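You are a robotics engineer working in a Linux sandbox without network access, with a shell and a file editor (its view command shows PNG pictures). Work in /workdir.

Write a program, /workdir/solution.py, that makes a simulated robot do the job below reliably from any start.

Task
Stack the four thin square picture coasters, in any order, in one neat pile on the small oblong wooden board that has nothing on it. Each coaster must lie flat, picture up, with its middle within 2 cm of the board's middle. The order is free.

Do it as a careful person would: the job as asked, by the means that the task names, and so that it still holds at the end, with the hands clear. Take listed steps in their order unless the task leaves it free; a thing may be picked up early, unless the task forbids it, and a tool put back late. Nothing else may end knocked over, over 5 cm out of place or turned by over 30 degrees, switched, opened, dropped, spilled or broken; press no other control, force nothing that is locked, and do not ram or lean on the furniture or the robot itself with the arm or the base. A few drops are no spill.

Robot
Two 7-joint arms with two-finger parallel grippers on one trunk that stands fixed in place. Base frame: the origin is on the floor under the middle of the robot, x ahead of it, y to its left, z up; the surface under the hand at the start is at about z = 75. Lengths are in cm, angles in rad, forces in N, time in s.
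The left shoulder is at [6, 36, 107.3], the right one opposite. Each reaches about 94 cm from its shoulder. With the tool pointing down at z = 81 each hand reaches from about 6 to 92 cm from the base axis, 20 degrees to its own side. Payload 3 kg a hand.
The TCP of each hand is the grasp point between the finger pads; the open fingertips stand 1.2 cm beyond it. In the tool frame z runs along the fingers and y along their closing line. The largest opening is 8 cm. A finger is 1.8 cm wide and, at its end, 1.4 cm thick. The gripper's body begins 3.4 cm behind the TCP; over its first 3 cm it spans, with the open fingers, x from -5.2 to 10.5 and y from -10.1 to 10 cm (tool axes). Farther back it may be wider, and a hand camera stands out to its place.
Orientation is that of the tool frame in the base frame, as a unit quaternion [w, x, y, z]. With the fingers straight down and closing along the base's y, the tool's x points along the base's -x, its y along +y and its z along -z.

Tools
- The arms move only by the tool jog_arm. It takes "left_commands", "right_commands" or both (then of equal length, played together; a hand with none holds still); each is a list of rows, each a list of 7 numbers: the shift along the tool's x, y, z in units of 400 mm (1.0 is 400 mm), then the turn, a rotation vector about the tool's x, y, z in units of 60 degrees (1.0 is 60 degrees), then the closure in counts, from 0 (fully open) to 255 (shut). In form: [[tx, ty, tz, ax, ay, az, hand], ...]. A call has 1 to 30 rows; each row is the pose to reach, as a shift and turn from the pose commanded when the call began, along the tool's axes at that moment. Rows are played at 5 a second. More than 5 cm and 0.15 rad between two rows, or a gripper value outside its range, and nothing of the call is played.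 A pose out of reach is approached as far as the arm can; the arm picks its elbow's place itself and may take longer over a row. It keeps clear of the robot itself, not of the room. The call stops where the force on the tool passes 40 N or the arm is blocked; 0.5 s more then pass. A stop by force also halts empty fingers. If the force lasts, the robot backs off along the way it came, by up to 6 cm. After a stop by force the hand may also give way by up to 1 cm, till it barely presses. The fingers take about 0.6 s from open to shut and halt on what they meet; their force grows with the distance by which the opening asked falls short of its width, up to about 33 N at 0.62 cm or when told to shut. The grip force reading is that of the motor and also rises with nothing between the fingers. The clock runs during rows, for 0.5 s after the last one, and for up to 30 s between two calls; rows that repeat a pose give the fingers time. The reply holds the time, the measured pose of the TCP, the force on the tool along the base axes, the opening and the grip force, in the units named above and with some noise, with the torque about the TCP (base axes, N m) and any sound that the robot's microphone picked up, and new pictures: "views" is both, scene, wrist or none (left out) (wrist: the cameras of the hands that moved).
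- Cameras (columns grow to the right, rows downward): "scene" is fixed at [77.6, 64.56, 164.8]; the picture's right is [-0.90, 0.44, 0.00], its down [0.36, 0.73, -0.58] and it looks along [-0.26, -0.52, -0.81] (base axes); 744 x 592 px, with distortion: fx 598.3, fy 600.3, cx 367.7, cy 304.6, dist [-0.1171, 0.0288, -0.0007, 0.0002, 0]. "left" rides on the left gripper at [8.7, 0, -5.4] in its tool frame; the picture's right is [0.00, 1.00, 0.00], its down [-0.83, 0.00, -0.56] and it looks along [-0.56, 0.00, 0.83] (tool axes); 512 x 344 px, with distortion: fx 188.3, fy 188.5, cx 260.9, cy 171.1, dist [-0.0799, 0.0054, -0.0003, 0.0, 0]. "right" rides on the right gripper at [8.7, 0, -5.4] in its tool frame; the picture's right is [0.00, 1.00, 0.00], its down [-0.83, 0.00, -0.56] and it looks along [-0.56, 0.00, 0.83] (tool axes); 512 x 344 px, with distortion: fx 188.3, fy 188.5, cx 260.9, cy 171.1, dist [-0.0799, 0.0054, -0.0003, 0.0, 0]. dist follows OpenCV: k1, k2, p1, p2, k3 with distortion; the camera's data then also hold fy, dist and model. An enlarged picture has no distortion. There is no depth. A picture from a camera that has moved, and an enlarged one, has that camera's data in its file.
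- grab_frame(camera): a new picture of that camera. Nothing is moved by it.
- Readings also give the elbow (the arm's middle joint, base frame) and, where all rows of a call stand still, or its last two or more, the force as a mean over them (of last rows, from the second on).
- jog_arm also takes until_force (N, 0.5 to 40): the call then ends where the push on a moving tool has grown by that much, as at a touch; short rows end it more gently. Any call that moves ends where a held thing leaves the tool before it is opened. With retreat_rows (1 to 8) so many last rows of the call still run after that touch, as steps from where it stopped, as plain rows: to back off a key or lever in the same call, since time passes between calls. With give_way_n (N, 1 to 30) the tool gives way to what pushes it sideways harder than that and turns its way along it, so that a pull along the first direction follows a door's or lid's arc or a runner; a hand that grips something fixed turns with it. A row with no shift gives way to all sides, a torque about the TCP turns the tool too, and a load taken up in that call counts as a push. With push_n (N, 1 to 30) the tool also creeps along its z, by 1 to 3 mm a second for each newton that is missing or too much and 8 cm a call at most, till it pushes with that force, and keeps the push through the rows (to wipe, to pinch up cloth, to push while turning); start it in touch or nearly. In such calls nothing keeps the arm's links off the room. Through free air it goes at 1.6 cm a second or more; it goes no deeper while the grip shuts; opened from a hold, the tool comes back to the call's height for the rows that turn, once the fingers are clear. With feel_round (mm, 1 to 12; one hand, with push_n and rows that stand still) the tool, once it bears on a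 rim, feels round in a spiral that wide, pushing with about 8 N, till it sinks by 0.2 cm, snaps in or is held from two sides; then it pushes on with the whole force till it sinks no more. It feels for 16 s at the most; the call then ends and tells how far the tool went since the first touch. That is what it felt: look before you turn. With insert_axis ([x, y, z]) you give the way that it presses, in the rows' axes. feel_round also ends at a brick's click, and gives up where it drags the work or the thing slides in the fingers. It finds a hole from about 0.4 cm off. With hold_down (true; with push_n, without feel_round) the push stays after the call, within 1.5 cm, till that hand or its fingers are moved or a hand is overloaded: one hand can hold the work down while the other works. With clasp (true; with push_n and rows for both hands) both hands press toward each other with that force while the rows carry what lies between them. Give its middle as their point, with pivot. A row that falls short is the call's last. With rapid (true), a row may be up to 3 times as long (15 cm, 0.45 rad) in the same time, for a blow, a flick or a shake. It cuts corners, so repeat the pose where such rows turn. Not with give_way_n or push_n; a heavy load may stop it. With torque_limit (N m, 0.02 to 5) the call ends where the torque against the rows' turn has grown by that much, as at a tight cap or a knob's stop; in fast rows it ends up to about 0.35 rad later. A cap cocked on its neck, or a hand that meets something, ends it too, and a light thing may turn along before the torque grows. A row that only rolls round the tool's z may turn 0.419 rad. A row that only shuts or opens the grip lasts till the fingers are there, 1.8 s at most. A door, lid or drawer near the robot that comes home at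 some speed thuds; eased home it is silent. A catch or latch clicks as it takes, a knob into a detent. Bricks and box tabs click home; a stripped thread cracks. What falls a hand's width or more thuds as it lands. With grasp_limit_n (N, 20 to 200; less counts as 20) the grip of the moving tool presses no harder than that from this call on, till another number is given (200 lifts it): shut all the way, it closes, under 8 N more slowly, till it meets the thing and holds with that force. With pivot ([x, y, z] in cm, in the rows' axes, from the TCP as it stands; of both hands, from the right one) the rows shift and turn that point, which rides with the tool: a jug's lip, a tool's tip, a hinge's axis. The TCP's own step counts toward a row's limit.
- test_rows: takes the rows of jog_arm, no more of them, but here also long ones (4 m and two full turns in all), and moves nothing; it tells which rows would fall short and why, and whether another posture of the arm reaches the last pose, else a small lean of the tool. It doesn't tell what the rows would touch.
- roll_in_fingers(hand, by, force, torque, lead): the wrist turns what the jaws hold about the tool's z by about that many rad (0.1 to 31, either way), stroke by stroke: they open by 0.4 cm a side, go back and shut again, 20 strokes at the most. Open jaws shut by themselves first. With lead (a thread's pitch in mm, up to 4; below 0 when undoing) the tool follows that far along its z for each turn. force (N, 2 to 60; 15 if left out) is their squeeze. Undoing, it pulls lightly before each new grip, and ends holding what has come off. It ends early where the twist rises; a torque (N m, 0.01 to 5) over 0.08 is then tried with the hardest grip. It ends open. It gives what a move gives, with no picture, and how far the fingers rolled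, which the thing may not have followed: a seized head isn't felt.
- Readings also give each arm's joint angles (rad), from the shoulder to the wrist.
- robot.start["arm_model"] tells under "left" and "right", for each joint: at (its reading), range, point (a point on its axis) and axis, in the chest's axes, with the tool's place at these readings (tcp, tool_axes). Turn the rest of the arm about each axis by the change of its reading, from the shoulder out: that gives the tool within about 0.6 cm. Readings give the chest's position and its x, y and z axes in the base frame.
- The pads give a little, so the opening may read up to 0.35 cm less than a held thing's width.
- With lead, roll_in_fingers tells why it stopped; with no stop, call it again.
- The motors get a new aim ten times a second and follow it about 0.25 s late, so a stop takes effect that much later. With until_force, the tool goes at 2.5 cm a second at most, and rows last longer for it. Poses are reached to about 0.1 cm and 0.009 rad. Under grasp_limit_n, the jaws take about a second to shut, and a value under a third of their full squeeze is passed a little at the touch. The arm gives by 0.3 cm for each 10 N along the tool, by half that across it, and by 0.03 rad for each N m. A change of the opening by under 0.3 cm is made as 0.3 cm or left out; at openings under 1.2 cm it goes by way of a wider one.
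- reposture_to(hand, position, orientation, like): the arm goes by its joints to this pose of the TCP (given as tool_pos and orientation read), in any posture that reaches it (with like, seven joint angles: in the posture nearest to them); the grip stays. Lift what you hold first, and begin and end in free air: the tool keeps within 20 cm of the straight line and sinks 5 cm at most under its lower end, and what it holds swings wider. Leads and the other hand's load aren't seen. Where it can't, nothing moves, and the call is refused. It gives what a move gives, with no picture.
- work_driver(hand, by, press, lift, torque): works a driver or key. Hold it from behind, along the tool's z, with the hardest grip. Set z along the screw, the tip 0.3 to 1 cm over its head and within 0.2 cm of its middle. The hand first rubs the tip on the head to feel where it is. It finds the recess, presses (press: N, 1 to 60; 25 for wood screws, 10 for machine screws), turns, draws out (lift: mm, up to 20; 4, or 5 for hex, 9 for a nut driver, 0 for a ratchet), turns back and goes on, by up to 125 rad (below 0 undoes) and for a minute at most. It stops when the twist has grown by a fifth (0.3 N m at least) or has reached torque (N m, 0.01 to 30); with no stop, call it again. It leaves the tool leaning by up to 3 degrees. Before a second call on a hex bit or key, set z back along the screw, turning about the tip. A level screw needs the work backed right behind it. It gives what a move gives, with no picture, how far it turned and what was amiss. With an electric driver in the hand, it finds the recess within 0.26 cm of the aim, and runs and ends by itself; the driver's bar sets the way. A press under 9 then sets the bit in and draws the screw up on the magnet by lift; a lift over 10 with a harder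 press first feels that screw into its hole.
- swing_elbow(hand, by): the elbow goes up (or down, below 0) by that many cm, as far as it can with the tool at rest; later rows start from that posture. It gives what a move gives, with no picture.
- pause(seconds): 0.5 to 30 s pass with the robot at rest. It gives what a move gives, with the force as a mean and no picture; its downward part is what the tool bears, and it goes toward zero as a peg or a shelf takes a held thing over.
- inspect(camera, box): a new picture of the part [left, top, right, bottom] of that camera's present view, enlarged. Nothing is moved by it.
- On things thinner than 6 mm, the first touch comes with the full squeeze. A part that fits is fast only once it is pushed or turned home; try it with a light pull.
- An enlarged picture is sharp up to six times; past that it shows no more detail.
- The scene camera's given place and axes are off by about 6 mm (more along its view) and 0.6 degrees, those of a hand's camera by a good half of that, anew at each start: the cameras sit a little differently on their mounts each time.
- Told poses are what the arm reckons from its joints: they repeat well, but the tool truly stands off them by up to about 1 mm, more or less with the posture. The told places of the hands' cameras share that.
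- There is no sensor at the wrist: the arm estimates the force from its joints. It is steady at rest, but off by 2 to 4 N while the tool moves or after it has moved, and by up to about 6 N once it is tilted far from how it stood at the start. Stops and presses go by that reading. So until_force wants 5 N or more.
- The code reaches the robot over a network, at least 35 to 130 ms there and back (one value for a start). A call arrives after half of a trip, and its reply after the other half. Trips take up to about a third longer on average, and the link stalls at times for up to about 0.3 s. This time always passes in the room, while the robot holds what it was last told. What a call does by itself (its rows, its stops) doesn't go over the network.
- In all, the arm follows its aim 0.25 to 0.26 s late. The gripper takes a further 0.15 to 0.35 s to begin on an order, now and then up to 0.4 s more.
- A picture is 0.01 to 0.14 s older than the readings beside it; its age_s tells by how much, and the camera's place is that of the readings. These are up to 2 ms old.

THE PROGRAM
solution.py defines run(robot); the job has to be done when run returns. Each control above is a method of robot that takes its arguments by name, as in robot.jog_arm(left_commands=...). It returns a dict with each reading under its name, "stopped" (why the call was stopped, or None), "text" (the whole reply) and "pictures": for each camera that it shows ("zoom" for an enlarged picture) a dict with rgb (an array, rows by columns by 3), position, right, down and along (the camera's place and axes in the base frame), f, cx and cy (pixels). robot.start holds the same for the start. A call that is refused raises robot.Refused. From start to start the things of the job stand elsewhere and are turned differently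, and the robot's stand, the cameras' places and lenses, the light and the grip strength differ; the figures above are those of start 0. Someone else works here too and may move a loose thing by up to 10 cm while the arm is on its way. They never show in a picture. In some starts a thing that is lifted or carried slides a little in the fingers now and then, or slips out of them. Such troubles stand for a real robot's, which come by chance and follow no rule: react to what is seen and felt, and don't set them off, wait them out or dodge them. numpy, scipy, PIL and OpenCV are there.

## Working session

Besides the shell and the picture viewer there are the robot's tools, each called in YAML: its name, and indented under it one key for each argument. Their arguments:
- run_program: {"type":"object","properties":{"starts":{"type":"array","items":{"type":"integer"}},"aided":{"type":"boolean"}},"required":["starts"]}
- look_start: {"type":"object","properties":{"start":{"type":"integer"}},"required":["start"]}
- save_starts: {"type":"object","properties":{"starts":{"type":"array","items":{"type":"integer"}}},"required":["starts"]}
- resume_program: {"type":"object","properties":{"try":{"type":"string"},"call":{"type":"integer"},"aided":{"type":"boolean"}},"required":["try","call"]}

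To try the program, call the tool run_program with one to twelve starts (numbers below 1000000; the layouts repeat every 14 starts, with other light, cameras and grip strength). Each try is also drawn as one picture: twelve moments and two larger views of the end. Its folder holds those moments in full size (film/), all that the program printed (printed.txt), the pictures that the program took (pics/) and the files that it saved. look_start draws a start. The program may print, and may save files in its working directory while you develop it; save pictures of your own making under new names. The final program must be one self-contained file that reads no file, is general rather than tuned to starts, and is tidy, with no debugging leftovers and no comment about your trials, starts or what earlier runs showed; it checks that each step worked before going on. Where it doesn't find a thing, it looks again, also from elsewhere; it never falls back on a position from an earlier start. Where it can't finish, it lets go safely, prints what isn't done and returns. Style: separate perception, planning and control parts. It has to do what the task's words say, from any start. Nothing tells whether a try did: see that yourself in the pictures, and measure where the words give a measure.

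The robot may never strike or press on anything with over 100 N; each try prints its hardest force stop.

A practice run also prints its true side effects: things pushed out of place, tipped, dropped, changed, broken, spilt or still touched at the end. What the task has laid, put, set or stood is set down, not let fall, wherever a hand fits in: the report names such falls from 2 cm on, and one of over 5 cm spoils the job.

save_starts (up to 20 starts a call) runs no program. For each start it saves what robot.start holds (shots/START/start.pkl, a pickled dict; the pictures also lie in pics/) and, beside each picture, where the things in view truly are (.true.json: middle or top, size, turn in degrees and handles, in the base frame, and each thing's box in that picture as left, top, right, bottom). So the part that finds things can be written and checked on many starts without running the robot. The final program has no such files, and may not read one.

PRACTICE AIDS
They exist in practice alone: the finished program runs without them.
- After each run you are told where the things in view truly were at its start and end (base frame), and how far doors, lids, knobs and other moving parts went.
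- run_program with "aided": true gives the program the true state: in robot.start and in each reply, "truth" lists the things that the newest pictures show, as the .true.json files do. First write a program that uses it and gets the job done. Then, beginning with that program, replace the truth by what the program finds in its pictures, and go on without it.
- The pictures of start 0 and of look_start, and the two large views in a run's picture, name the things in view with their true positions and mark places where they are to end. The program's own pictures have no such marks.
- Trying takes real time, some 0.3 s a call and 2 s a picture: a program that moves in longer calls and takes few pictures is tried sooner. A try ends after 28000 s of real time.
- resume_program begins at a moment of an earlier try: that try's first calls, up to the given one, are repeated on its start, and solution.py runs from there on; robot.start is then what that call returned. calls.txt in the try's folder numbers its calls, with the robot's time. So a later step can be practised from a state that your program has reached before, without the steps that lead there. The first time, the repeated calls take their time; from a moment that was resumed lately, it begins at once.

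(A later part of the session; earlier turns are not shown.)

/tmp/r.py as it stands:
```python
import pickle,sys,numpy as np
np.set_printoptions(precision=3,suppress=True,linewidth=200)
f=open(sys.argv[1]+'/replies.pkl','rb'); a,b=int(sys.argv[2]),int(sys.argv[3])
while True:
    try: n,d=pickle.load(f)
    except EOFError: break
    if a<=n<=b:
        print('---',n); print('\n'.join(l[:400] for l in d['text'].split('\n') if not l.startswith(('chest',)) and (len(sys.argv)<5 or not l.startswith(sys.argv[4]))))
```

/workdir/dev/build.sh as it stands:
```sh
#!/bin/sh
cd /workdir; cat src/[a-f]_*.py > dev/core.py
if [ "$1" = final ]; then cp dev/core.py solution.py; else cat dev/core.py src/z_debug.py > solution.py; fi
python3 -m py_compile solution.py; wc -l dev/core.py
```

View /workdir/runs/022_start153/film.png

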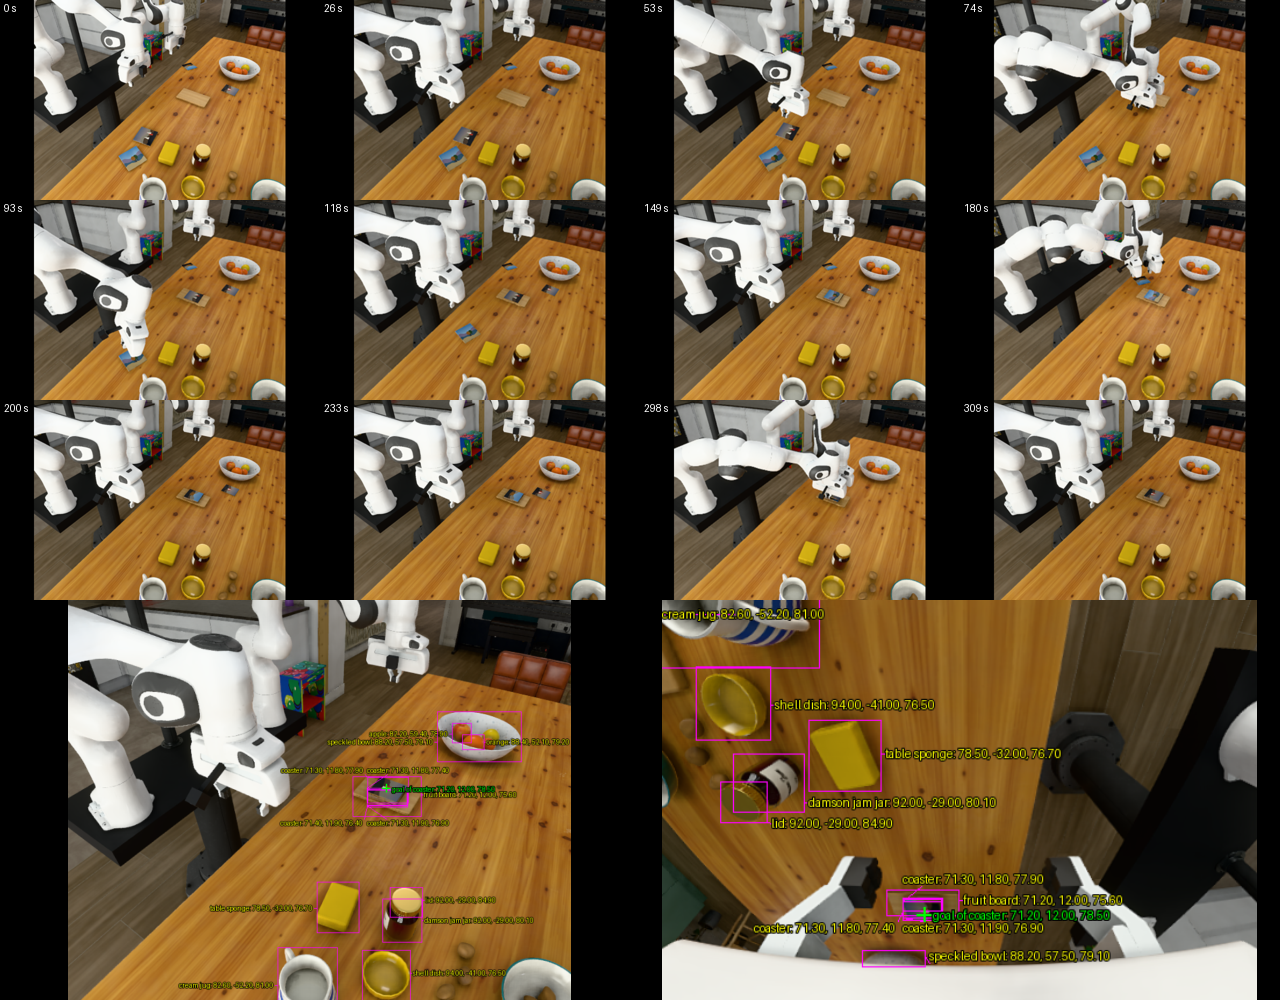

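```bash
cd /workdir && grep -l "passed its limit" runs/*/log.txt; grep -B4 "NOTE.*passed its limit" runs/*/log.txt | cut -c1-260; echo; echo drags: $(grep -h "SLIDE.*Drag" runs/*/log.txt | wc -l); grep -h "SLIDE.*Drag" runs/01[7-9]*/log.txt runs/02*/log.txt | cut -c1-200
```

```text
runs/010_start0/log.txt
runs/010_start13/log.txt
runs/010_start8/log.txt
runs/014_start60/log.txt
runs/015_start62/log.txt
runs/015_start68/log.txt
runs/015_start74/log.txt
runs/022_start153/log.txt
runs/010_start0/log.txt-[114 407.8] NOTE jog_arm None ["left joints allow a turn about the tool's z of: [3.142, -2.793]"]
runs/010_start0/log.txt-[115 409.1] NOTE jog_arm None ["left joints allow a turn about the tool's z of: [3.142, -2.618]"]
runs/010_start0/log.txt-[115 409.1]   find_slabs 1 views [9.50 9.50 0.50] 75.00 [[42.36 15.7 ] [68.36 41.7 ]] -> [S([55.44 28.68] -10 z75.00 s0.74)] 
runs/010_start0/log.txt-[116 412.0] NOTE jog_arm None ["left joints allow a turn about the tool's z of: [3.142, -2.618]"]
runs/010_start0/log.txt:[117 413.2] NOTE jog_arm stopped in row 4 (left hand): the force on the tool passed its limit at 40 N (the readings are from after the stop); the commanded pose is now the measured one ["left joints allow a turn about the tool's z of: [
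--
runs/010_start13/log.txt-[ 83 302.0]   find_slabs 1 views [9.50 9.50 0.50] 75.00 [[39.3  34.96] [65.3  60.96]] -> [S([52.29 47.85] -29 z75.00 s0.89)] 
runs/010_start13/log.txt-[ 84 303.5] NOTE jog_arm None ["left joints allow a turn about the tool's z of: [2.793, -2.793]"]
runs/010_start13/log.txt-[ 84 303.5]   find_slabs 1 views [9.50 9.50 0.50] 75.00 [[39.29 34.85] [65.29 60.85]] -> [S([52.28 47.78] -29 z75.00 s0.74)] 
runs/010_start13/log.txt-[ 85 306.4] NOTE jog_arm None ["left joints allow a turn about the tool's z of: [2.967, -2.793]"]
runs/010_start13/log.txt:[ 86 311.7] NOTE jog_arm stopped in row 23 (left hand): the force on the tool passed its limit at 40 N (the readings are from after the stop); the commanded pose is now the measured one ["left joints allow a turn about the tool's z of:
--
runs/010_start8/log.txt-[ 18  61.8]   find_slabs 1 views [9.50 9.50 0.50] 75.00 [[34.82  9.39] [60.82 35.39]] -> [S([47.79 22.49] -38 z75.00 s0.94)] 
runs/010_start8/log.txt-[ 19  63.3] NOTE jog_arm None ["left joints allow a turn about the tool's z of: [3.316, -2.443]"]
runs/010_start8/log.txt-[ 19  63.3]   find_slabs 1 views [9.50 9.50 0.50] 75.00 [[34.79  9.49] [60.79 35.49]] -> [S([47.76 22.5 ] -38 z75.00 s0.97)] 
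runs/010_start8/log.txt-[ 20  66.2] NOTE jog_arm None ["left joints allow a turn about the tool's z of: [3.316, -2.443]"]
runs/010_start8/log.txt:[ 21  70.1] NOTE jog_arm stopped in row 17 (left hand): the force on the tool passed its limit at 40 N (the readings are from after the stop); the commanded pose is now the measured one ["left joints allow a turn about the tool's z of: 
--
runs/010_start8/log.txt-[ 24  78.0]   find_slabs 1 views [9.50 9.50 0.50] 75.00 [[38.55  9.27] [64.55 35.27]] -> [S([51.55 22.35] -38 z75.00 s0.94)] 
runs/010_start8/log.txt-[ 25  79.4] NOTE jog_arm None ["left joints allow a turn about the tool's z of: [3.316, -2.618]"]
runs/010_start8/log.txt-[ 25  79.4]   find_slabs 1 views [9.50 9.50 0.50] 75.00 [[38.55  9.35] [64.55 35.35]] -> [S([51.6  22.35] -38 z75.00 s0.97)] 
runs/010_start8/log.txt-[ 26  82.2] NOTE jog_arm None ["left joints allow a turn about the tool's z of: [3.316, -2.443]"]
runs/010_start8/log.txt:[ 27  83.5] NOTE jog_arm stopped in row 4 (left hand): the force on the tool passed its limit at 40 N (the readings are from after the stop); the commanded pose is now the measured one ["left joints allow a turn about the tool's z of: [
--
runs/010_start8/log.txt-[ 41 122.6]   find_slabs 1 views [9.50 9.50 0.50] 75.00 [[32.4  25.21] [58.4  51.21]] -> [S([45.47 38.28] 42 z75.00 s0.97)] 
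runs/010_start8/log.txt-[ 42 124.0] NOTE jog_arm None ["left joints allow a turn about the tool's z of: [3.142, -2.618]"]
runs/010_start8/log.txt-[ 42 124.0]   find_slabs 1 views [9.50 9.50 0.50] 75.00 [[32.47 25.28] [58.47 51.28]] -> [S([45.44 38.26] 41 z75.00 s0.97)] 
runs/010_start8/log.txt-[ 43 126.8] NOTE jog_arm None ["left joints allow a turn about the tool's z of: [3.142, -2.443]"]
runs/010_start8/log.txt:[ 44 129.2] NOTE jog_arm stopped in row 10 (left hand): the force on the tool passed its limit at 40 N (the readings are from after the stop); the commanded pose is now the measured one ["left joints allow a turn about the tool's z of: 
--
runs/010_start8/log.txt-[ 47 136.4]   find_slabs 1 views [9.50 9.50 0.50] 75.00 [[33.44 23.81] [59.44 49.81]] -> [S([46.54 36.86] 42 z75.00 s0.93)] 
runs/010_start8/log.txt-[ 48 137.8] NOTE jog_arm None ["left joints allow a turn about the tool's z of: [3.142, -2.618]"]
runs/010_start8/log.txt-[ 48 137.8]   find_slabs 1 views [9.50 9.50 0.50] 75.00 [[33.54 23.86] [59.54 49.86]] -> [S([46.53 36.89] 41 z75.00 s0.97)] 
runs/010_start8/log.txt-[ 49 140.6] NOTE jog_arm None ["left joints allow a turn about the tool's z of: [3.142, -2.443]"]
runs/010_start8/log.txt:[ 50 143.6] NOTE jog_arm stopped in row 12 (left hand): the force on the tool passed its limit at 40 N (the readings are from after the stop); the commanded pose is now the measured one ["left joints allow a turn about the tool's z of: 
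--
runs/010_start8/log.txt-[ 53 150.9]   find_slabs 1 views [9.50 9.50 0.50] 75.00 [[34.97 21.82] [60.97 47.82]] -> [S([48.   34.91] 42 z75.00 s0.89)] 
runs/010_start8/log.txt-[ 54 152.4] NOTE jog_arm None ["left joints allow a turn about the tool's z of: [3.142, -2.618]"]
runs/010_start8/log.txt-[ 54 152.4]   find_slabs 1 views [9.50 9.50 0.50] 75.00 [[35.   21.91] [61.   47.91]] -> [S([47.95 34.92] 42 z75.00 s0.97)] 
runs/010_start8/log.txt-[ 55 155.2] NOTE jog_arm None ["left joints allow a turn about the tool's z of: [3.142, -2.443]"]
runs/010_start8/log.txt:[ 56 159.9] NOTE jog_arm stopped in row 21 (left hand): the force on the tool passed its limit at 40 N (the readings are from after the stop); the commanded pose is now the measured one ["left joints allow a turn about the tool's z of: 
--
runs/010_start8/log.txt-[ 59 166.8]   find_slabs 1 views [9.50 9.50 0.50] 75.00 [[37.76 17.96] [63.76 43.96]] -> [S([50.79 30.99] 42 z75.00 s0.89)] 
runs/010_start8/log.txt-[ 60 168.2] NOTE jog_arm None ["left joints allow a turn about the tool's z of: [3.142, -2.618]"]
runs/010_start8/log.txt-[ 60 168.2]   find_slabs 1 views [9.50 9.50 0.50] 75.00 [[37.79 17.99] [63.79 43.99]] -> [S([50.76 31.01] 41 z75.00 s0.94)] 
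runs/010_start8/log.txt-[ 61 171.0] NOTE jog_arm None ["left joints allow a turn about the tool's z of: [3.142, -2.443]"]
runs/010_start8/log.txt:[ 62 175.7] NOTE jog_arm stopped in row 21 (left hand): the force on the tool passed its limit at 40 N (the readings are from after the stop); the commanded pose is now the measured one ["left joints allow a turn about the tool's z of: 
--
runs/010_start8/log.txt-[ 86 239.4]   find_slabs 1 views [9.50 9.50 0.50] 75.00 [[ 28.88 -54.72] [ 54.88 -28.72]] -> [S([ 41.88 -41.66] 20 z75.00 s0.97)] 
runs/010_start8/log.txt-[ 87 241.1] NOTE jog_arm None ["right joints allow a turn about the tool's z of: [2.618, -3.142]"]
runs/010_start8/log.txt-[ 87 241.1]   find_slabs 1 views [9.50 9.50 0.50] 75.00 [[ 28.88 -54.66] [ 54.88 -28.66]] -> [S([ 41.85 -41.56] 20 z75.00 s0.96) S([ 30.61 -40.54] 0 z75.00 s0.61)] 
runs/010_start8/log.txt-[ 88 244.0] NOTE jog_arm None ["right joints allow a turn about the tool's z of: [2.443, -3.142]"]
runs/010_start8/log.txt:[ 89 246.5] NOTE jog_arm stopped in row 10 (right hand): the force on the tool passed its limit at 40 N (the readings are from after the stop); the commanded pose is now the measured one ["right joints allow a turn about the tool's z of
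--
runs/010_start8/log.txt-[ 92 254.3]   find_slabs 1 views [9.50 9.50 0.50] 75.00 [[ 30.12 -53.11] [ 56.12 -27.11]] -> [S([ 43.12 -40.06] 20 z75.00 s0.97)] 
runs/010_start8/log.txt-[ 93 255.9] NOTE jog_arm None ["right joints allow a turn about the tool's z of: [4.363, -2.793]"]
runs/010_start8/log.txt-[ 93 255.9]   find_slabs 1 views [9.50 9.50 0.50] 75.00 [[ 30.12 -53.06] [ 56.12 -27.06]] -> [S([ 43.12 -39.97] 20 z75.00 s0.96)] 
runs/010_start8/log.txt-[ 94 258.7] NOTE jog_arm None ["right joints allow a turn about the tool's z of: [4.363, -2.967]"]
runs/010_start8/log.txt:[ 95 260.8] NOTE jog_arm stopped in row 8 (right hand): the force on the tool passed its limit at 40 N (the readings are from after the stop); the commanded pose is now the measured one ["right joints allow a turn about the tool's z of:
--
runs/010_start8/log.txt-[ 98 268.3]   find_slabs 1 views [9.50 9.50 0.50] 75.00 [[ 30.91 -52.03] [ 56.91 -26.03]] -> [S([ 43.96 -39.  ] 19 z75.00 s0.97)] 
runs/010_start8/log.txt-[ 99 269.8] NOTE jog_arm None ["right joints allow a turn about the tool's z of: [4.363, -2.793]"]
runs/010_start8/log.txt-[ 99 269.8]   find_slabs 1 views [9.50 9.50 0.50] 75.00 [[ 30.96 -52.  ] [ 56.96 -26.  ]] -> [S([ 43.92 -38.9 ] 19 z75.00 s0.96)] 
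runs/010_start8/log.txt-[100 272.6] NOTE jog_arm None ["right joints allow a turn about the tool's z of: [4.363, -2.967]"]
runs/010_start8/log.txt:[101 274.1] NOTE jog_arm stopped in row 5 (right hand): the force on the tool passed its limit at 40 N (the readings are from after the stop); the commanded pose is now the measured one ["right joints allow a turn about the tool's z of:
--
runs/010_start8/log.txt-[104 281.6]   find_slabs 1 views [9.50 9.50 0.50] 75.00 [[ 31.29 -51.46] [ 57.29 -25.46]] -> [S([ 44.31 -38.42] 19 z75.00 s0.97)] 
runs/010_start8/log.txt-[105 283.1] NOTE jog_arm None ["right joints allow a turn about the tool's z of: [4.363, -2.793]"]
runs/010_start8/log.txt-[105 283.1]   find_slabs 1 views [9.50 9.50 0.50] 75.00 [[ 31.31 -51.42] [ 57.31 -25.42]] -> [S([ 44.3  -38.35] 19 z75.00 s0.96)] 
runs/010_start8/log.txt-[106 285.9] NOTE jog_arm None ["right joints allow a turn about the tool's z of: [4.363, -2.967]"]
runs/010_start8/log.txt:[107 287.0] NOTE jog_arm stopped in row 3 (right hand): the force on the tool passed its limit at 40 N (the readings are from after the stop); the commanded pose is now the measured one ["right joints allow a turn about the tool's z of:
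--
runs/010_start8/log.txt-[110 294.6]   find_slabs 1 views [9.50 9.50 0.50] 75.00 [[ 31.3  -51.48] [ 57.3  -25.48]] -> [S([ 44.31 -38.41] 19 z75.00 s0.97)] 
runs/010_start8/log.txt-[111 296.1] NOTE jog_arm None ["right joints allow a turn about the tool's z of: [4.363, -2.793]"]
runs/010_start8/log.txt-[111 296.1]   find_slabs 1 views [9.50 9.50 0.50] 75.00 [[ 31.31 -51.41] [ 57.31 -25.41]] -> [S([ 44.28 -38.32] 19 z75.00 s0.96)] 
runs/010_start8/log.txt-[112 298.9] NOTE jog_arm None ["right joints allow a turn about the tool's z of: [4.363, -2.967]"]
runs/010_start8/log.txt:[113 300.9] NOTE jog_arm stopped in row 8 (right hand): the force on the tool passed its limit at 40 N (the readings are from after the stop); the commanded pose is now the measured one ["right joints allow a turn about the tool's z of:
--
runs/010_start8/log.txt-[116 308.4]   find_slabs 1 views [9.50 9.50 0.50] 75.00 [[ 31.99 -50.57] [ 57.99 -24.57]] -> [S([ 44.98 -37.53] 19 z75.00 s0.97)] 
runs/010_start8/log.txt-[117 310.1] NOTE jog_arm None ["right joints allow a turn about the tool's z of: [4.363, -2.793]"]
runs/010_start8/log.txt-[117 310.1]   find_slabs 1 views [9.50 9.50 0.50] 75.00 [[ 31.98 -50.53] [ 57.98 -24.53]] -> [S([ 44.95 -37.46] 19 z75.00 s0.96)] 
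runs/010_start8/log.txt-[118 313.0] NOTE jog_arm None ["right joints allow a turn about the tool's z of: [4.363, -2.967]"]
runs/010_start8/log.txt:[119 314.8] NOTE jog_arm stopped in row 7 (right hand): the force on the tool passed its limit at 40 N (the readings are from after the stop); the commanded pose is now the measured one ["right joints allow a turn about the tool's z of:
--
runs/010_start8/log.txt-[122 322.1]   find_slabs 1 views [9.50 9.50 0.50] 75.00 [[ 32.7  -49.64] [ 58.7  -23.64]] -> [S([ 45.69 -36.62] 19 z75.00 s0.94)] 
runs/010_start8/log.txt-[123 323.6] NOTE jog_arm None ["right joints allow a turn about the tool's z of: [4.363, -2.793]"]
runs/010_start8/log.txt-[123 323.6]   find_slabs 1 views [9.50 9.50 0.50] 75.00 [[ 32.69 -49.62] [ 58.69 -23.62]] -> [S([ 45.7  -36.48] 19 z75.00 s0.96)] 
runs/010_start8/log.txt-[124 326.4] NOTE jog_arm None ["right joints allow a turn about the tool's z of: [4.363, -2.967]"]
runs/010_start8/log.txt:[125 330.5] NOTE jog_arm stopped in row 18 (right hand): the force on the tool passed its limit at 40 N (the readings are from after the stop); the commanded pose is now the measured one ["right joints allow a turn about the tool's z of
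--
runs/010_start8/log.txt-[129 339.1]   find_slabs 1 views [9.50 9.50 0.50] 75.00 [[ 35.39 -46.46] [ 61.39 -20.46]] -> [S([ 48.4  -33.34] 19 z75.00 s0.97)] 
runs/010_start8/log.txt-[130 340.5] NOTE jog_arm None ["right joints allow a turn about the tool's z of: [2.618, -3.142]"]
runs/010_start8/log.txt-[130 340.5]   find_slabs 1 views [9.50 9.50 0.50] 75.00 [[ 35.4  -46.34] [ 61.4  -20.34]] -> [S([ 48.37 -33.33] 19 z75.00 s0.97)] 
runs/010_start8/log.txt-[131 343.3] NOTE jog_arm None ["right joints allow a turn about the tool's z of: [2.443, -3.142]"]
runs/010_start8/log.txt:[132 345.9] NOTE jog_arm stopped in row 10 (right hand): the force on the tool passed its limit at 40 N (the readings are from after the stop); the commanded pose is now the measured one ["right joints allow a turn about the tool's z of
--
runs/014_start60/log.txt-[ 71 215.0]   TRUTH c[79.9, -6.5, 76.9] y11 t0 f[79.6, -6.6, 75.6] y11 t0 c[40.8, 27.0, 75.2] y-8 t0 c[79.9, -6.6, 77.4] y11 t0 c[79.8, -6.5, 76.4] y12 t0
runs/014_start60/log.txt-[ 71 215.0]   find_slabs 1 views [9.50 9.50 0.50] 75.00 [[27.8  14.06] [53.8  40.06]] [1.00 0.70] -> [S([40.76 26.97] -8 z75.00 s0.97)] 
runs/014_start60/log.txt-[ 71 215.0]   track_coaster 1 views S([40.8  27.06] -7 z75.00 s0.89) -> 0.10 
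runs/014_start60/log.txt-[ 72 217.5]   TRUTH c[79.9, -6.5, 76.9] y11 t0 f[79.6, -6.6, 75.6] y11 t0 c[40.8, 27.0, 75.2] y-8 t0 c[79.9, -6.6, 77.4] y11 t0 c[79.8, -6.5, 76.4] y12 t0
runs/014_start60/log.txt:[ 73 219.3] NOTE jog_arm stopped in row 6 (left hand): the force on the tool passed its limit at 40 N (the readings are from after the stop); the commanded pose is now the measured one ['stopped in row 6 (left hand): the force on the t
--
runs/014_start60/log.txt-[ 77 229.8]   TRUTH c[79.9, -6.5, 76.9] y11 t0 f[79.6, -6.6, 75.6] y11 t0 c[41.1, 26.8, 75.2] y-8 t0 c[79.9, -6.6, 77.4] y11 t0 c[79.8, -6.5, 76.4] y12 t0
runs/014_start60/log.txt-[ 77 229.8]   find_slabs 1 views [9.50 9.50 0.50] 75.00 [[28.16 13.79] [54.16 39.79]] [1.00 0.70] -> [S([41.13 26.74] -8 z75.00 s0.97)] 
runs/014_start60/log.txt-[ 77 229.8]   track_coaster 1 views S([41.16 26.79] -7 z75.00 s0.87) -> 0.06 
runs/014_start60/log.txt-[ 78 232.2]   TRUTH c[79.9, -6.5, 76.9] y11 t0 f[79.6, -6.6, 75.6] y11 t0 c[41.1, 26.8, 75.2] y-8 t0 c[79.9, -6.6, 77.4] y11 t0 c[79.8, -6.5, 76.4] y12 t0
runs/014_start60/log.txt:[ 79 234.2] NOTE jog_arm stopped in row 7 (left hand): the force on the tool passed its limit at 40 N (the readings are from after the stop); the commanded pose is now the measured one ['stopped in row 7 (left hand): the force on the t
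--
runs/014_start60/log.txt-[ 83 244.4]   TRUTH c[79.9, -6.5, 76.9] y11 t0 f[79.6, -6.6, 75.6] y11 t0 c[41.6, 26.5, 75.2] y-8 t0 c[79.9, -6.6, 77.4] y11 t0 c[79.8, -6.5, 76.4] y12 t0
runs/014_start60/log.txt-[ 83 244.4]   find_slabs 1 views [9.50 9.50 0.50] 75.00 [[28.68 13.45] [54.68 39.45]] [1.00 0.70] -> [S([41.67 26.43] -7 z75.00 s0.97)] 
runs/014_start60/log.txt-[ 83 244.4]   track_coaster 1 views S([41.68 26.45] -7 z75.00 s0.89) -> 0.02 
runs/014_start60/log.txt-[ 84 246.9]   TRUTH c[79.9, -6.5, 76.9] y11 t0 f[79.6, -6.6, 75.6] y11 t0 c[41.6, 26.5, 75.2] y-8 t0 c[79.9, -6.6, 77.4] y11 t0 c[79.8, -6.5, 76.4] y12 t0
runs/014_start60/log.txt:[ 85 248.4] NOTE jog_arm stopped in row 5 (left hand): the force on the tool passed its limit at 40 N (the readings are from after the stop); the commanded pose is now the measured one ['stopped in row 5 (left hand): the force on the t
--
runs/015_start62/log.txt-[ 19  70.4]   find_slabs 2 views [9.50 9.50 0.50] 75.00 [[ 43.22 -34.55] [ 69.22  -8.55]] [1.00 0.70] -> [S([ 56.13 -21.59] -25 z75.00 s0.96)] 
runs/015_start62/log.txt-[ 19  70.4]   track_coaster 2 views S([ 56.22 -21.55] -26 z75.00 s0.93) -> 0.10 
runs/015_start62/log.txt-[ 20  70.4]   TRUTH c[56.3, -21.4, 75.2] y-27 t0 f[51.9, 1.9, 75.6] y-2 t0 c[51.8, 40.8, 75.2] y-14 t0 c[63.4, -41.2, 75.2] y-10 t0 c[88.0, 20.3, 75.2] y-45 t0
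runs/015_start62/log.txt-[ 21  71.5]   TRUTH c[56.3, -21.4, 75.2] y-27 t0 f[51.9, 1.9, 75.6] y-2 t0 c[51.8, 40.8, 75.2] y-14 t0 c[63.4, -41.2, 75.2] y-10 t0 c[88.0, 20.3, 75.2] y-45 t0
runs/015_start62/log.txt:[ 22  73.5] NOTE jog_arm stopped in row 8 (right hand): the force on the tool passed its limit at 40 N (the readings are from after the stop); the commanded pose is now the measured one ['stopped in row 8 (right hand): the force on the
--
runs/015_start68/log.txt-[ 55 163.6]   find_slabs 2 views [9.50 9.50 0.50] 75.00 [[ 37.03 -39.07] [ 63.03 -13.07]] [1.00 0.70] -> [S([ 50.05 -26.11] 14 z75.00 s0.96)] 
runs/015_start68/log.txt-[ 55 163.6]   track_coaster 2 views S([ 50.03 -26.07] 15 z75.00 s0.98) -> 0.04 
runs/015_start68/log.txt-[ 56 163.6]   TRUTH c[50.0, -25.9, 75.2] y15 t0 f[65.9, -0.3, 75.6] y-7 t0 c[65.8, -0.4, 77.4] y-8 t0 c[66.0, -0.4, 76.4] y-7 t0 c[65.9, -0.4, 76.9] y-7 t0
runs/015_start68/log.txt-[ 57 165.2]   TRUTH c[50.0, -25.9, 75.2] y15 t0 f[65.9, -0.3, 75.6] y-7 t0 c[65.8, -0.4, 77.4] y-8 t0 c[66.0, -0.4, 76.4] y-7 t0 c[65.9, -0.4, 76.9] y-7 t0
runs/015_start68/log.txt:[ 58 167.4] NOTE jog_arm stopped in row 8 (right hand): the force on the tool passed its limit at 40 N (the readings are from after the stop); the commanded pose is now the measured one ['stopped in row 8 (right hand): the force on the
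--
runs/015_start74/log.txt-[ 26  89.2]   track_coaster 1 views S([ 45.33 -11.11] -1 z75.00 s0.97) -> 0.17 
runs/015_start74/log.txt-[ 27  90.6]   TRUTH c[45.4, -10.9, 75.2] y-1 t0 f[79.6, -6.6, 75.6] y11 t0 c[40.8, 27.0, 75.2] y-8 t0 c[60.9, -26.0, 75.2] y3 t0 c[79.6, -6.7, 76.4] y11 t0
runs/015_start74/log.txt-[ 27  90.6]   find_slabs 1 views [9.50 9.50 0.50] 75.00 [[ 32.49 -24.06] [ 58.49   1.94]] [1.00 0.70] -> [S([ 45.46 -11.01] -1 z75.00 s0.97)] 
runs/015_start74/log.txt-[ 27  90.6]   track_coaster 1 views S([ 45.49 -11.06] -1 z75.00 s0.97) -> 0.05 
runs/015_start74/log.txt:[ 28  93.6] NOTE jog_arm stopped in row 12 (right hand): the force on the tool passed its limit at 40 N (the readings are from after the stop); the commanded pose is now the measured one ['stopped in row 12 (right hand): the force on t
--
runs/015_start74/log.txt-[ 76 229.4]   TRUTH c[79.7, -6.7, 76.9] y11 t0 f[79.6, -6.6, 75.6] y11 t0 c[40.8, 27.0, 75.2] y-8 t0 c[79.8, -6.8, 77.4] y10 t0 c[79.6, -6.7, 76.4] y11 t0
runs/015_start74/log.txt-[ 76 229.4]   find_slabs 1 views [9.50 9.50 0.50] 75.00 [[27.91 13.89] [53.91 39.89]] [1.00 0.70] -> [S([40.82 26.88] -7 z75.00 s0.97)] 
runs/015_start74/log.txt-[ 76 229.4]   track_coaster 1 views S([40.91 26.89] -7 z75.00 s0.85) -> 0.09 
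runs/015_start74/log.txt-[ 77 232.5]   TRUTH c[79.7, -6.7, 76.9] y11 t0 f[79.6, -6.6, 75.6] y11 t0 c[40.8, 27.0, 75.2] y-8 t0 c[79.8, -6.8, 77.4] y10 t0 c[79.6, -6.7, 76.4] y11 t0
runs/015_start74/log.txt:[ 78 235.8] NOTE jog_arm stopped in row 14 (left hand): the force on the tool passed its limit at 40 N (the readings are from after the stop); the commanded pose is now the measured one ['stopped in row 14 (left hand): the force on the
--
runs/022_start153/log.txt-[ 64 210.3]   locate 1 views S([89.59 32.92] -6 z75.00 s0.98)    -> S([89.35 32.95] -6 z75.00 s0.96) 
runs/022_start153/log.txt-[ 64 210.3]   track_coaster 1 views S([89.59 32.92] -6 z75.00 s0.98) -> 0.24 
runs/022_start153/log.txt-[ 65 211.9]   locate 1 views S([89.35 32.95] -6 z75.00 s0.98)    -> S([89.39 32.96] -7 z75.00 s0.93) 
runs/022_start153/log.txt-[ 65 211.9]   track_coaster 1 views S([89.35 32.95] -6 z75.00 s0.98) -> 0.04 
runs/022_start153/log.txt:[ 68 224.1] NOTE jog_arm stopped in row 11 (left hand): the force on the tool passed its limit at 40 N (the readings are from after the stop); the commanded pose is now the measured one ['stopped in row 11 (left hand): the force on th

drags: 98
[ 14  56.7] SLIDE S([52.14 -0.2 ] -11 z75.00 s0.94) Drag(left [-90.  20.   0.] spot [0. 0.] shift [2. 3.])
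[ 51 156.0] SLIDE S([ 61.02 -26.37] 2 z75.00 s0.89) Drag(right [ 90. -20.   0.] spot [0. 0.] shift [-2. 10.])
[ 74 227.3] SLIDE S([58.56 22.62] -7 z75.00 s0.94) Drag(left [-0.  0. 20.] spot [0. 0.] shift [ 0. -5.])
[ 48 152.2] SLIDE S([ 63.5  -41.37] -10 z75.00 s0.92) Drag(right [150.   -10.   -17.32] spot [0. 0.] shift [-6.  8.])
[ 71 222.0] SLIDE S([88.06 20.08] 44 z75.00 s0.98) Drag(left [-150.     15.    -25.98] spot [0. 0.] shift [-14.31  -7.16])
[ 52 154.1] SLIDE S([62.   44.88] 19 z75.00 s0.95) Drag(left [-75.    19.32   5.18] spot [-0.55  1.57] shift [ -0.8  -15.98])
[ 31  95.4] SLIDE S([87.15  6.  ] 28 z75.00 s0.98) Drag(left [-195.     -7.76  -28.98] spot [-0.77  1.47] shift [-14.31   7.16])
[ 38 124.9] SLIDE S([78.86  9.93] 27 z75.00 s0.98) Drag(left [-195.     -5.18  -19.32] spot [0. 0.] shift [-12.   7.])
[ 56 181.2] SLIDE S([ 86.59 -17.87] -14 z75.00 s0.95) Drag(right [150.   -15.   -25.98] spot [-1.22  2.01] shift [-5.94 14.86])
[ 63 210.7] SLIDE S([ 84.45 -11.43] -14 z75.00 s0.95) Drag(right [180.  -0. -30.] spot [-0.4  -1.61] shift [-6. 13.])
[ 30  91.1] SLIDE S([ 77.62 -17.21] 9 z75.00 s0.98) Drag(right [120.   -17.32 -10.  ] spot [0. 0.] shift [-12.  -2.])
[ 48 144.4] SLIDE S([83.29 26.22] -36 z75.00 s0.97) Drag(left [-150.     15.    -25.98] spot [ 1.34 -0.99] shift [-12. -10.])
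[ 46 140.0] SLIDE S([ 83.68 -28.25] 11 z75.00 s0.98) Drag(right [150.   -10.   -17.32] spot [-0.33  1.63] shift [-10.34  12.21])
[ 69 210.4] SLIDE S([ 60.71 -43.64] 29 z75.00 s0.96) Drag(right [150.   -10.   -17.32] spot [ 0.81 -1.45] shift [-3.47 15.62])
[ 21  67.5] SLIDE S([79.84 13.02] 43 z75.00 s0.96) Drag(left [-150.     10.    -17.32] spot [0. 0.] shift [ -8. -10.])
[ 39 123.0] SLIDE S([ 80.31 -14.82] -4 z75.00 s0.97) Drag(right [150.   -10.   -17.32] spot [0. 0.] shift [-4. 10.])
[ 60 181.1] SLIDE S([ 86.41 -18.15] -4 z75.00 s0.98) Drag(right [150.   -15.   -25.98] spot [-1.55  1.77] shift [-8.65 13.46])
[ 53 165.6] SLIDE S([91.21 29.16] 29 z75.00 s0.97) Drag(left [-165.      7.76  -28.98] spot [-2.26  0.65] shift [-10.46 -12.11])
[ 60 194.5] SLIDE S([80.09 16.25] 29 z75.00 s0.97) Drag(left [-165.      5.18  -19.32] spot [0. 0.] shift [-8. -9.])
[  9  36.6] SLIDE S([ 63.14 -28.69] 8 z75.00 s0.96) Drag(right [ 90. -20.   0.] spot [0. 0.] shift [-1.  3.])
[ 26  84.6] SLIDE S([ 65.5  -42.05] -21 z75.00 s0.98) Drag(right [120.   -17.32 -10.  ] spot [-0.6  -1.55] shift [-2.78 15.76])
[ 62 196.3] SLIDE S([89.52 32.92] -7 z75.00 s0.98) Drag(left [-135.     21.21  -21.21] spot [-3.68 -2.92] shift [-4. -7.])
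[ 68 215.8] SLIDE S([85.17 25.37] -6 z75.00 s0.98) Drag(left [-150.     15.    -25.98] spot [0. 0.] shift [-16.   0.])
[ 20  64.7] SLIDE S([ 79.92 -17.54] -4 z75.00 s0.97) Drag(right [135.   -14.14 -14.14] spot [0. 0.] shift [-7.  5.])
[ 37 115.9] SLIDE S([71.82 29.87] -19 z75.00 s0.98) Drag(left [-90.  20.   0.] spot [0. 0.] shift [-8. -5.])
[ 79 221.7] SLIDE S([ 80.42 -24.56] -19 z75.00 s0.98) Drag(right [120.   -17.32 -10.  ] spot [0. 0.] shift [-10.   5.])
[ 38 119.4] SLIDE S([ 83.66 -28.03] 11 z75.00 s0.84) Drag(right [135.   -21.21 -21.21] spot [ 0.32 -1.63] shift [-10.34  12.21])
[ 56 177.4] SLIDE S([ 60.57 -43.47] 29 z75.00 s0.98) Drag(right [135.   -14.14 -14.14] spot [0. 0.] shift [-3.47 15.62])
[ 38 113.8] SLIDE S([ 80.22 -24.9 ] -20 z75.00 s0.96) Drag(right [120.   -17.32 -10.  ] spot [0. 0.] shift [-10.   5.])
[ 87 248.5] SLIDE S([79.73 -5.85] -12 z77.70 s0.90) Drag(right [180.  -0. -20.] spot [0. 0.] shift [-4. -9.])
[ 90 261.4] SLIDE S([82.44 -6.27] -13 z77.70 s0.90) Drag(right [180.  -0. -30.] spot [0. 0.] shift [-6. -4.])
[ 30  94.2] SLIDE S([ 77.62 -17.22] 9 z75.00 s0.98) Drag(right [120.   -17.32 -10.  ] spot [0. 0.] shift [-12.  -2.])
[ 49 149.7] SLIDE S([83.3  26.23] -36 z75.00 s0.98) Drag(left [-150.     15.    -25.98] spot [ 1.34 -0.98] shift [-12. -10.])
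[ 38 123.3] SLIDE S([ 83.69 -28.23] 11 z75.00 s0.98) Drag(right [150.   -10.   -17.32] spot [-0.33  1.63] shift [-10.34  12.21])
[ 56 188.2] SLIDE S([ 60.72 -43.64] 29 z75.00 s0.96) Drag(right [150.   -10.   -17.32] spot [ 0.8  -1.46] shift [-3.47 15.62])
[ 36 108.5] SLIDE S([ 77.58 -17.22] 9 z75.00 s0.98) Drag(right [120.   -17.32 -10.  ] spot [0. 0.] shift [-12.  -2.])
[ 67 188.3] SLIDE S([83.29 26.23] -36 z75.00 s0.98) Drag(left [-150.     15.    -25.98] spot [ 1.34 -0.98] shift [-12. -10.])
[ 64 239.7] SLIDE S([ 83.66 -28.23] 11 z75.00 s0.98) Drag(right [150.   -10.   -17.32] spot [-0.32  1.63] shift [-9.3  13.02])
[ 69 256.1] SLIDE S([ 89.62 -25.64] 10 z75.00 s0.98) Drag(right [150.   -15.   -25.98] spot [-1.93  1.34] shift [-11.76  10.85])
[ 76 285.3] SLIDE S([ 81.85 -18.87] 8 z75.00 s0.98) Drag(right [150.   -10.   -17.32] spot [0. 0.] shift [-6.  5.])
[ 93 334.4] SLIDE S([ 60.69 -43.62] 29 z75.00 s0.98) Drag(right [150.   -10.   -17.32] spot [ 0.8  -1.46] shift [-2.63 15.78])
[ 31  97.8] SLIDE S([87.15  6.  ] 28 z75.00 s0.98) Drag(left [-180.    0.  -42.] spot [0. 0.] shift [-14.31   7.16])
[ 38 127.2] SLIDE S([77.21 11.1 ] 28 z75.00 s0.98) Drag(left [-180.    0.  -42.] spot [0. 0.] shift [-10.   5.])
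[ 62 197.7] SLIDE S([ 86.59 -17.88] -14 z75.00 s0.96) Drag(right [195.    10.87 -40.57] spot [-1.23  2.01] shift [-5.94 14.86])
[ 69 228.8] SLIDE S([82.19 -6.14] -15 z75.00 s0.96) Drag(right [195.    10.87 -40.57] spot [0. 0.] shift [-4.  8.])
[ 48 144.8] SLIDE S([ 63.54 -41.38] -10 z75.00 s0.92) Drag(right [135.  -29.7 -29.7] spot [-0.29 -1.64] shift [-6. 14.])
[ 68 207.6] SLIDE S([88.05 20.08] 44 z75.00 s0.98) Drag(left [-150.     21.    -36.37] spot [0. 0.] shift [-14.31  -7.16])
[ 36 110.8] SLIDE S([91.2  29.17] 29 z75.00 s0.97) Drag(left [-165.     10.87  -40.57] spot [-0.81  1.45] shift [ -6.97 -14.4 ])
[ 57 165.4] SLIDE S([ 80.24 -24.9 ] -20 z75.00 s0.94) Drag(right [120.   -36.37 -21.  ] spot [0. 0.] shift [-11.   4.])
[ 38 114.1] SLIDE S([ 80.29 -24.58] -20 z75.00 s0.98) Drag(right [120.   -17.32 -10.  ] spot [0. 0.] shift [-10.   5.])
[ 65 197.8] SLIDE S([61.81 45.08] 19 z75.00 s0.97) Drag(left [-90.  20.   0.] spot [-0.55  1.57] shift [ -0.8  -15.98])
[ 49 151.8] SLIDE S([ 60.91 -26.24] 3 z75.00 s0.98) Drag(right [ 90. -20.   0.] spot [0. 0.] shift [-2. 10.])
[ 31  99.5] SLIDE S([ 86.66 -17.71] -13 z75.00 s0.98) Drag(right [150.   -15.   -25.98] spot [-1.62  0.38] shift [-15.91   1.67])
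[ 49 160.9] SLIDE S([87.28  6.19] 28 z75.00 s0.98) Drag(left [-195.     -7.76  -28.98] spot [-0.77  1.47] shift [-14.31   7.16])
[ 48 151.3] SLIDE S([ 63.62 -41.33] -10 z75.00 s0.92) Drag(right [135.   -14.14 -14.14] spot [0. 0.] shift [-6.  7.])
[ 71 220.2] SLIDE S([87.95 20.2 ] 44 z75.00 s0.98) Drag(left [-180.    0.  -30.] spot [0. 0.] shift [-13.85  -8.02])
[ 30  93.1] SLIDE S([ 77.56 -17.24] 9 z75.00 s0.98) Drag(right [105.   -19.32  -5.18] spot [0. 0.] shift [-9. -2.])
[ 47 144.8] SLIDE S([83.22 26.19] -36 z75.00 s0.98) Drag(left [-150.     10.    -17.32] spot [0. 0.] shift [-11. -11.])
[ 38 125.0] SLIDE S([ 83.62 -27.98] 11 z75.00 s0.98) Drag(right [150.   -15.   -25.98] spot [1.3  1.96] shift [-10.41  12.15])
[ 56 185.8] SLIDE S([ 60.71 -43.32] 30 z75.00 s0.98) Drag(right [135.   -14.14 -14.14] spot [0. 0.] shift [-3.47 15.62])
[ 21  71.5] SLIDE S([79.97 12.79] 42 z75.00 s0.98) Drag(left [-150.     10.    -17.32] spot [0. 0.] shift [-9. -9.])
[ 39 128.8] SLIDE S([ 80.28 -14.98] -4 z75.00 s0.98) Drag(right [150.   -10.   -17.32] spot [0. 0.] shift [-4. 10.])
[ 36 112.4] SLIDE S([91.39 29.32] 29 z75.00 s0.98) Drag(left [-165.      7.76  -28.98] spot [-2.26  0.63] shift [ -7.34 -14.22])
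[ 43 142.1] SLIDE S([83.67 14.26] 29 z75.00 s0.98) Drag(left [-165.      7.76  -28.98] spot [0. 0.] shift [ -7.16 -14.31])
[ 74 241.6] SLIDE S([74.25 14.99] 26 z75.00 s0.98) Drag(left [-180.    0.  -20.] spot [-0.74  1.49] shift [  4. -12.])
[  9  37.0] SLIDE S([ 63.14 -28.79] 8 z75.00 s0.98) Drag(right [ 90. -20.   0.] spot [0. 0.] shift [-1.  3.])
[ 26  86.1] SLIDE S([ 65.51 -42.14] -21 z75.00 s0.98) Drag(right [ 60.   -17.32  10.  ] spot [-0.61 -1.55] shift [-2.78 15.76])
[ 62 199.8] SLIDE S([89.59 32.92] -6 z75.00 s0.98) Drag(left [ 60.    -7.5  -12.99] spot [-3.66 -2.95] shift [-5. -7.])
[ 71 233.0] SLIDE S([85.28 26.14] -5 z75.00 s0.98) Drag(left [-150.     15.    -25.98] spot [0. 0.] shift [-15.99  -0.57])
```

```bash
cd /workdir && sed -n '1,32p' runs/022_start143/log.txt | cut -c1-330; python3 /tmp/r.py runs/022_start143 12 14; grep -B3 -A3 "stands on" runs/0[12]*/log.txt | grep -v PRINT | grep "land raised" | cut -c1-200
```

```text
[  0   0.0] SURVEY 
[  6  26.6]   calibrate 10 views [S([ 61.1 -36. ] 20 z75.00 s0.65) S([78.2  4.2] -5 z75.00 s0.61) S([62.6 -9.6] 20 z75.00 s0.51) S([61.7 43.2] 20 z75.00 s0.43) S([57.5  5.1] 20 z75.00 s0.42)]  -> -0.16 
[  6  26.6]   find_slabs 10 views [19.00 11.00 1.20] 75.00 -> [S([57.9   7.31] 20 z75.00 s0.99)] 
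[  6  26.6]   find_slabs 10 views [9.50 9.50 0.50] 75.00 -> [S([ 61.15 -36.3 ] 22 z75.00 s0.98) S([62.42 -9.32] 20 z75.00 s0.97) S([61.77 45.06] 19 z75.00 s0.96) S([78.55  6.32] -5 z75.00 s0.96)] 
[  8  38.0]   feel_table  left  -> 0.04 
[ 10  41.3] STACK S([62.42 -9.32] 20 z75.00 s0.97) Clasp([62.42 -9.32] 20 lean 0 back 1.4)
[ 11  46.4]   find_slabs 2 views [9.50 9.50 0.50] 75.00   -> [S([62.53 -9.47] 20 z75.00 s0.87)] 
[ 11  46.4]   locate 2 views S([62.42 -9.32] 20 z75.00 s0.97)    -> S([62.52 -9.45] 20 z75.00 s0.87) 
[ 11  46.4]   track_coaster 2 views S([62.42 -9.32] 20 z75.00 s0.97) -> 0.17 
[ 12  48.0]   find_slabs 2 views [9.50 9.50 0.50] 75.00   -> [S([62.49 -9.34] 20 z75.00 s0.84)] 
[ 12  48.0]   locate 2 views S([62.52 -9.45] 20 z75.00 s0.97)    -> S([62.49 -9.36] 19 z75.00 s0.84) 
[ 12  48.0]   track_coaster 2 views S([62.52 -9.45] 20 z75.00 s0.97) -> 0.10 
[ 14  50.9]   land raised a fingertip stands on something lag [0.03 0.01 0.02] [0.03 0.   0.4 ]
[ 14  50.9]   stack raised a fingertip stands on something 
[ 14  50.9] PRINT Setback: a fingertip stands on something
[ 15  55.8]   locate 3 views S([57.9   7.31] 20 z75.00 s0.99)  -> S([57.95  7.36] 20 z75.00 s0.97) 
[ 15  55.8]   track_board 3 views -> 0.00 S([57.9   7.31] 20 z75.00 s0.99)
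[ 15  55.8]   find_slabs 3 views [9.50 9.50 0.50] 75.00 -> [S([ 61.19 -36.29] 22 z75.00 s0.98) S([78.59  6.35] -4 z75.00 s0.98) S([ 67.89 -16.33] 28 z75.00 s0.93) S([61.81 45.1 ] 20 z75.00 s0.93)] 
[ 15  55.8]   update 3 views -> False board S([57.9   7.31] 20 z75.00 s0.99) loose [S([ 61.19 -36.29] 22 z75.00 s0.98) S([78.59  6.35] -4 z75.00 s0.98) S([62.49 -9.36] 19 z75.00 s0.97) S([ 67.89 -16.33] 28 z75.00 s0.93)] pile []
[ 16  55.8] STACK S([78.59  6.35] -4 z75.00 s0.98) Clasp([78.59  6.35] -4 lean 10 back 3.0)
[ 17  61.8]   locate 2 views S([78.59  6.35] -4 z75.00 s0.98)    -> S([78.56  6.05] -5 z75.00 s0.91) 
[ 17  61.8]   track_coaster 2 views S([78.59  6.35] -4 z75.00 s0.98) -> 0.30 
[ 18  63.3]   locate 2 views S([78.56  6.05] -5 z75.00 s0.98)    -> S([78.59  6.  ] -4 z75.00 s0.95) 
[ 18  63.3]   track_coaster 2 views S([78.56  6.05] -5 z75.00 s0.98) -> 0.05 
[ 20  66.1]   land S([78.59  6.  ] -4 z75.00 s0.98) -> None lag [0.   0.04 0.04] [ 0.03 -0.03  0.07]
[ 21  68.1]   close  -> None lag [0.1 0.4 0. ] [ 0.1  -0.34 -0.02]
[ 23  75.8]   carry S([57.9   7.31] 20 z76.20 s0.99) 77.70 -> None lag [-0.12  0.25 -0.03] [ 0.16 -0.32 -0.02]
[ 23  75.8]   find_slabs 3 views [19.00 11.00 1.20] 75.00   -> [S([57.64  7.17] 20 z75.00 s0.87)] 
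[ 23  75.8]   locate 3 views S([57.9   7.31] 20 z75.00 s0.99)  -> S([57.64  7.16] 20 z75.00 s0.87) 
[ 23  75.8]   track_board 3 views S([57.9   7.31] 20 z76.20 s0.99) -> 0.00 S([57.9   7.31] 20 z75.00 s0.99)
[ 24  79.4]   locate 2 views S([57.9   7.31] 20 z75.00 s0.99)  -> S([58.11  7.25] 20 z75.00 s0.97) 
[ 24  79.4]   track_board 2 views -> 0.00 S([57.9   7.31] 20 z75.00 s0.99)
--- 12
clock: 48.0
left_tool_pos: [60.16, -3.23, 80.75]
left_orientation: [0.037, 0.569, 0.821, -0.025]
left_ft_force: [1.8, 0.3, 0.7]
left_moment: [-0.13, 0.14, 0.11]
left_grip_width: 0.0
left_finger_force: 31.1
left_joint angles: [-0.122, 0.965, 0.845, 1.728, -0.901, 0.803, -0.093]
left_elbow: [35.58, 33.41, 120.78]
right_tool_pos: [64.84, -15.67, 80.7]
right_orientation: [-0.024, 0.819, -0.572, -0.034]
right_ft_force: [0.6, 0.3, 0.0]
right_moment: [0.0, 0.1, 0.12]
right_grip_width: 0.0
right_finger_force: 31.0
right_joint angles: [-0.6, 1.021, 1.014, 1.852, -1.004, 0.911, -1.038]
right_elbow: [34.09, -46.7, 120.09]
left joints allow a turn about the tool's z of: [3.665, -3.142]
right joints allow a turn about the tool's z of: [3.84, -2.618]
--- 13
every row is in reach
--- 14
clock: 50.9
left_tool_pos: [60.31, -3.08, 76.41]
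left_orientation: [0.036, 0.577, 0.816, -0.026]
left_ft_force: [1.5, 1.4, 0.2]
left_moment: [-0.24, 0.1, 0.08]
left_grip_width: 0.0
left_finger_force: 31.2
left_joint angles: [-0.093, 1.049, 0.798, 1.688, -0.958, 0.763, -0.094]
left_elbow: [36.7, 32.9, 118.1]
right_tool_pos: [64.73, -15.63, 76.79]
right_orientation: [-0.023, 0.816, -0.576, -0.033]
right_ft_force: [-3.1, -1.9, 9.8]
right_moment: [-0.08, 0.09, 0.16]
right_grip_width: 0.0
right_finger_force: 31.4
right_joint angles: [-0.562, 1.084, 0.955, 1.826, -1.063, 0.867, -1.007]
right_elbow: [35.09, -46.41, 117.9]
left joints allow a turn about the tool's z of: [3.665, -3.142]
right joints allow a turn about the tool's z of: [3.84, -2.618]
runs/020_start105/log.txt:[ 14  50.8]   land raised a fingertip stands on something lag [ 0.03 -0.    0.4 ] [0.01 0.01 0.01]
runs/022_start143/log.txt:[ 14  50.9]   land raised a fingertip stands on something lag [0.03 0.01 0.02] [0.03 0.   0.4 ]
```

```bash
cd /workdir && sh dev/build.sh final && grep -n "open(\|pickle\|truth\|import " solution.py; tail -5 solution.py
```

```text
1354 dev/core.py
9:from collections import Counter, namedtuple
10:from contextlib import suppress
11:from copy import copy
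12:from dataclasses import dataclass, replace
13:from itertools import product
15:import cv2
16:import numpy as np
17:from scipy import ndimage
18:from scipy.optimize import least_squares
19:from scipy.spatial.transform import Rotation
20:from scipy.stats import siegelslopes
            print("Not done: %d coaster(s) not found." % world.missing)


def run(robot):
    Job(robot).run()
```

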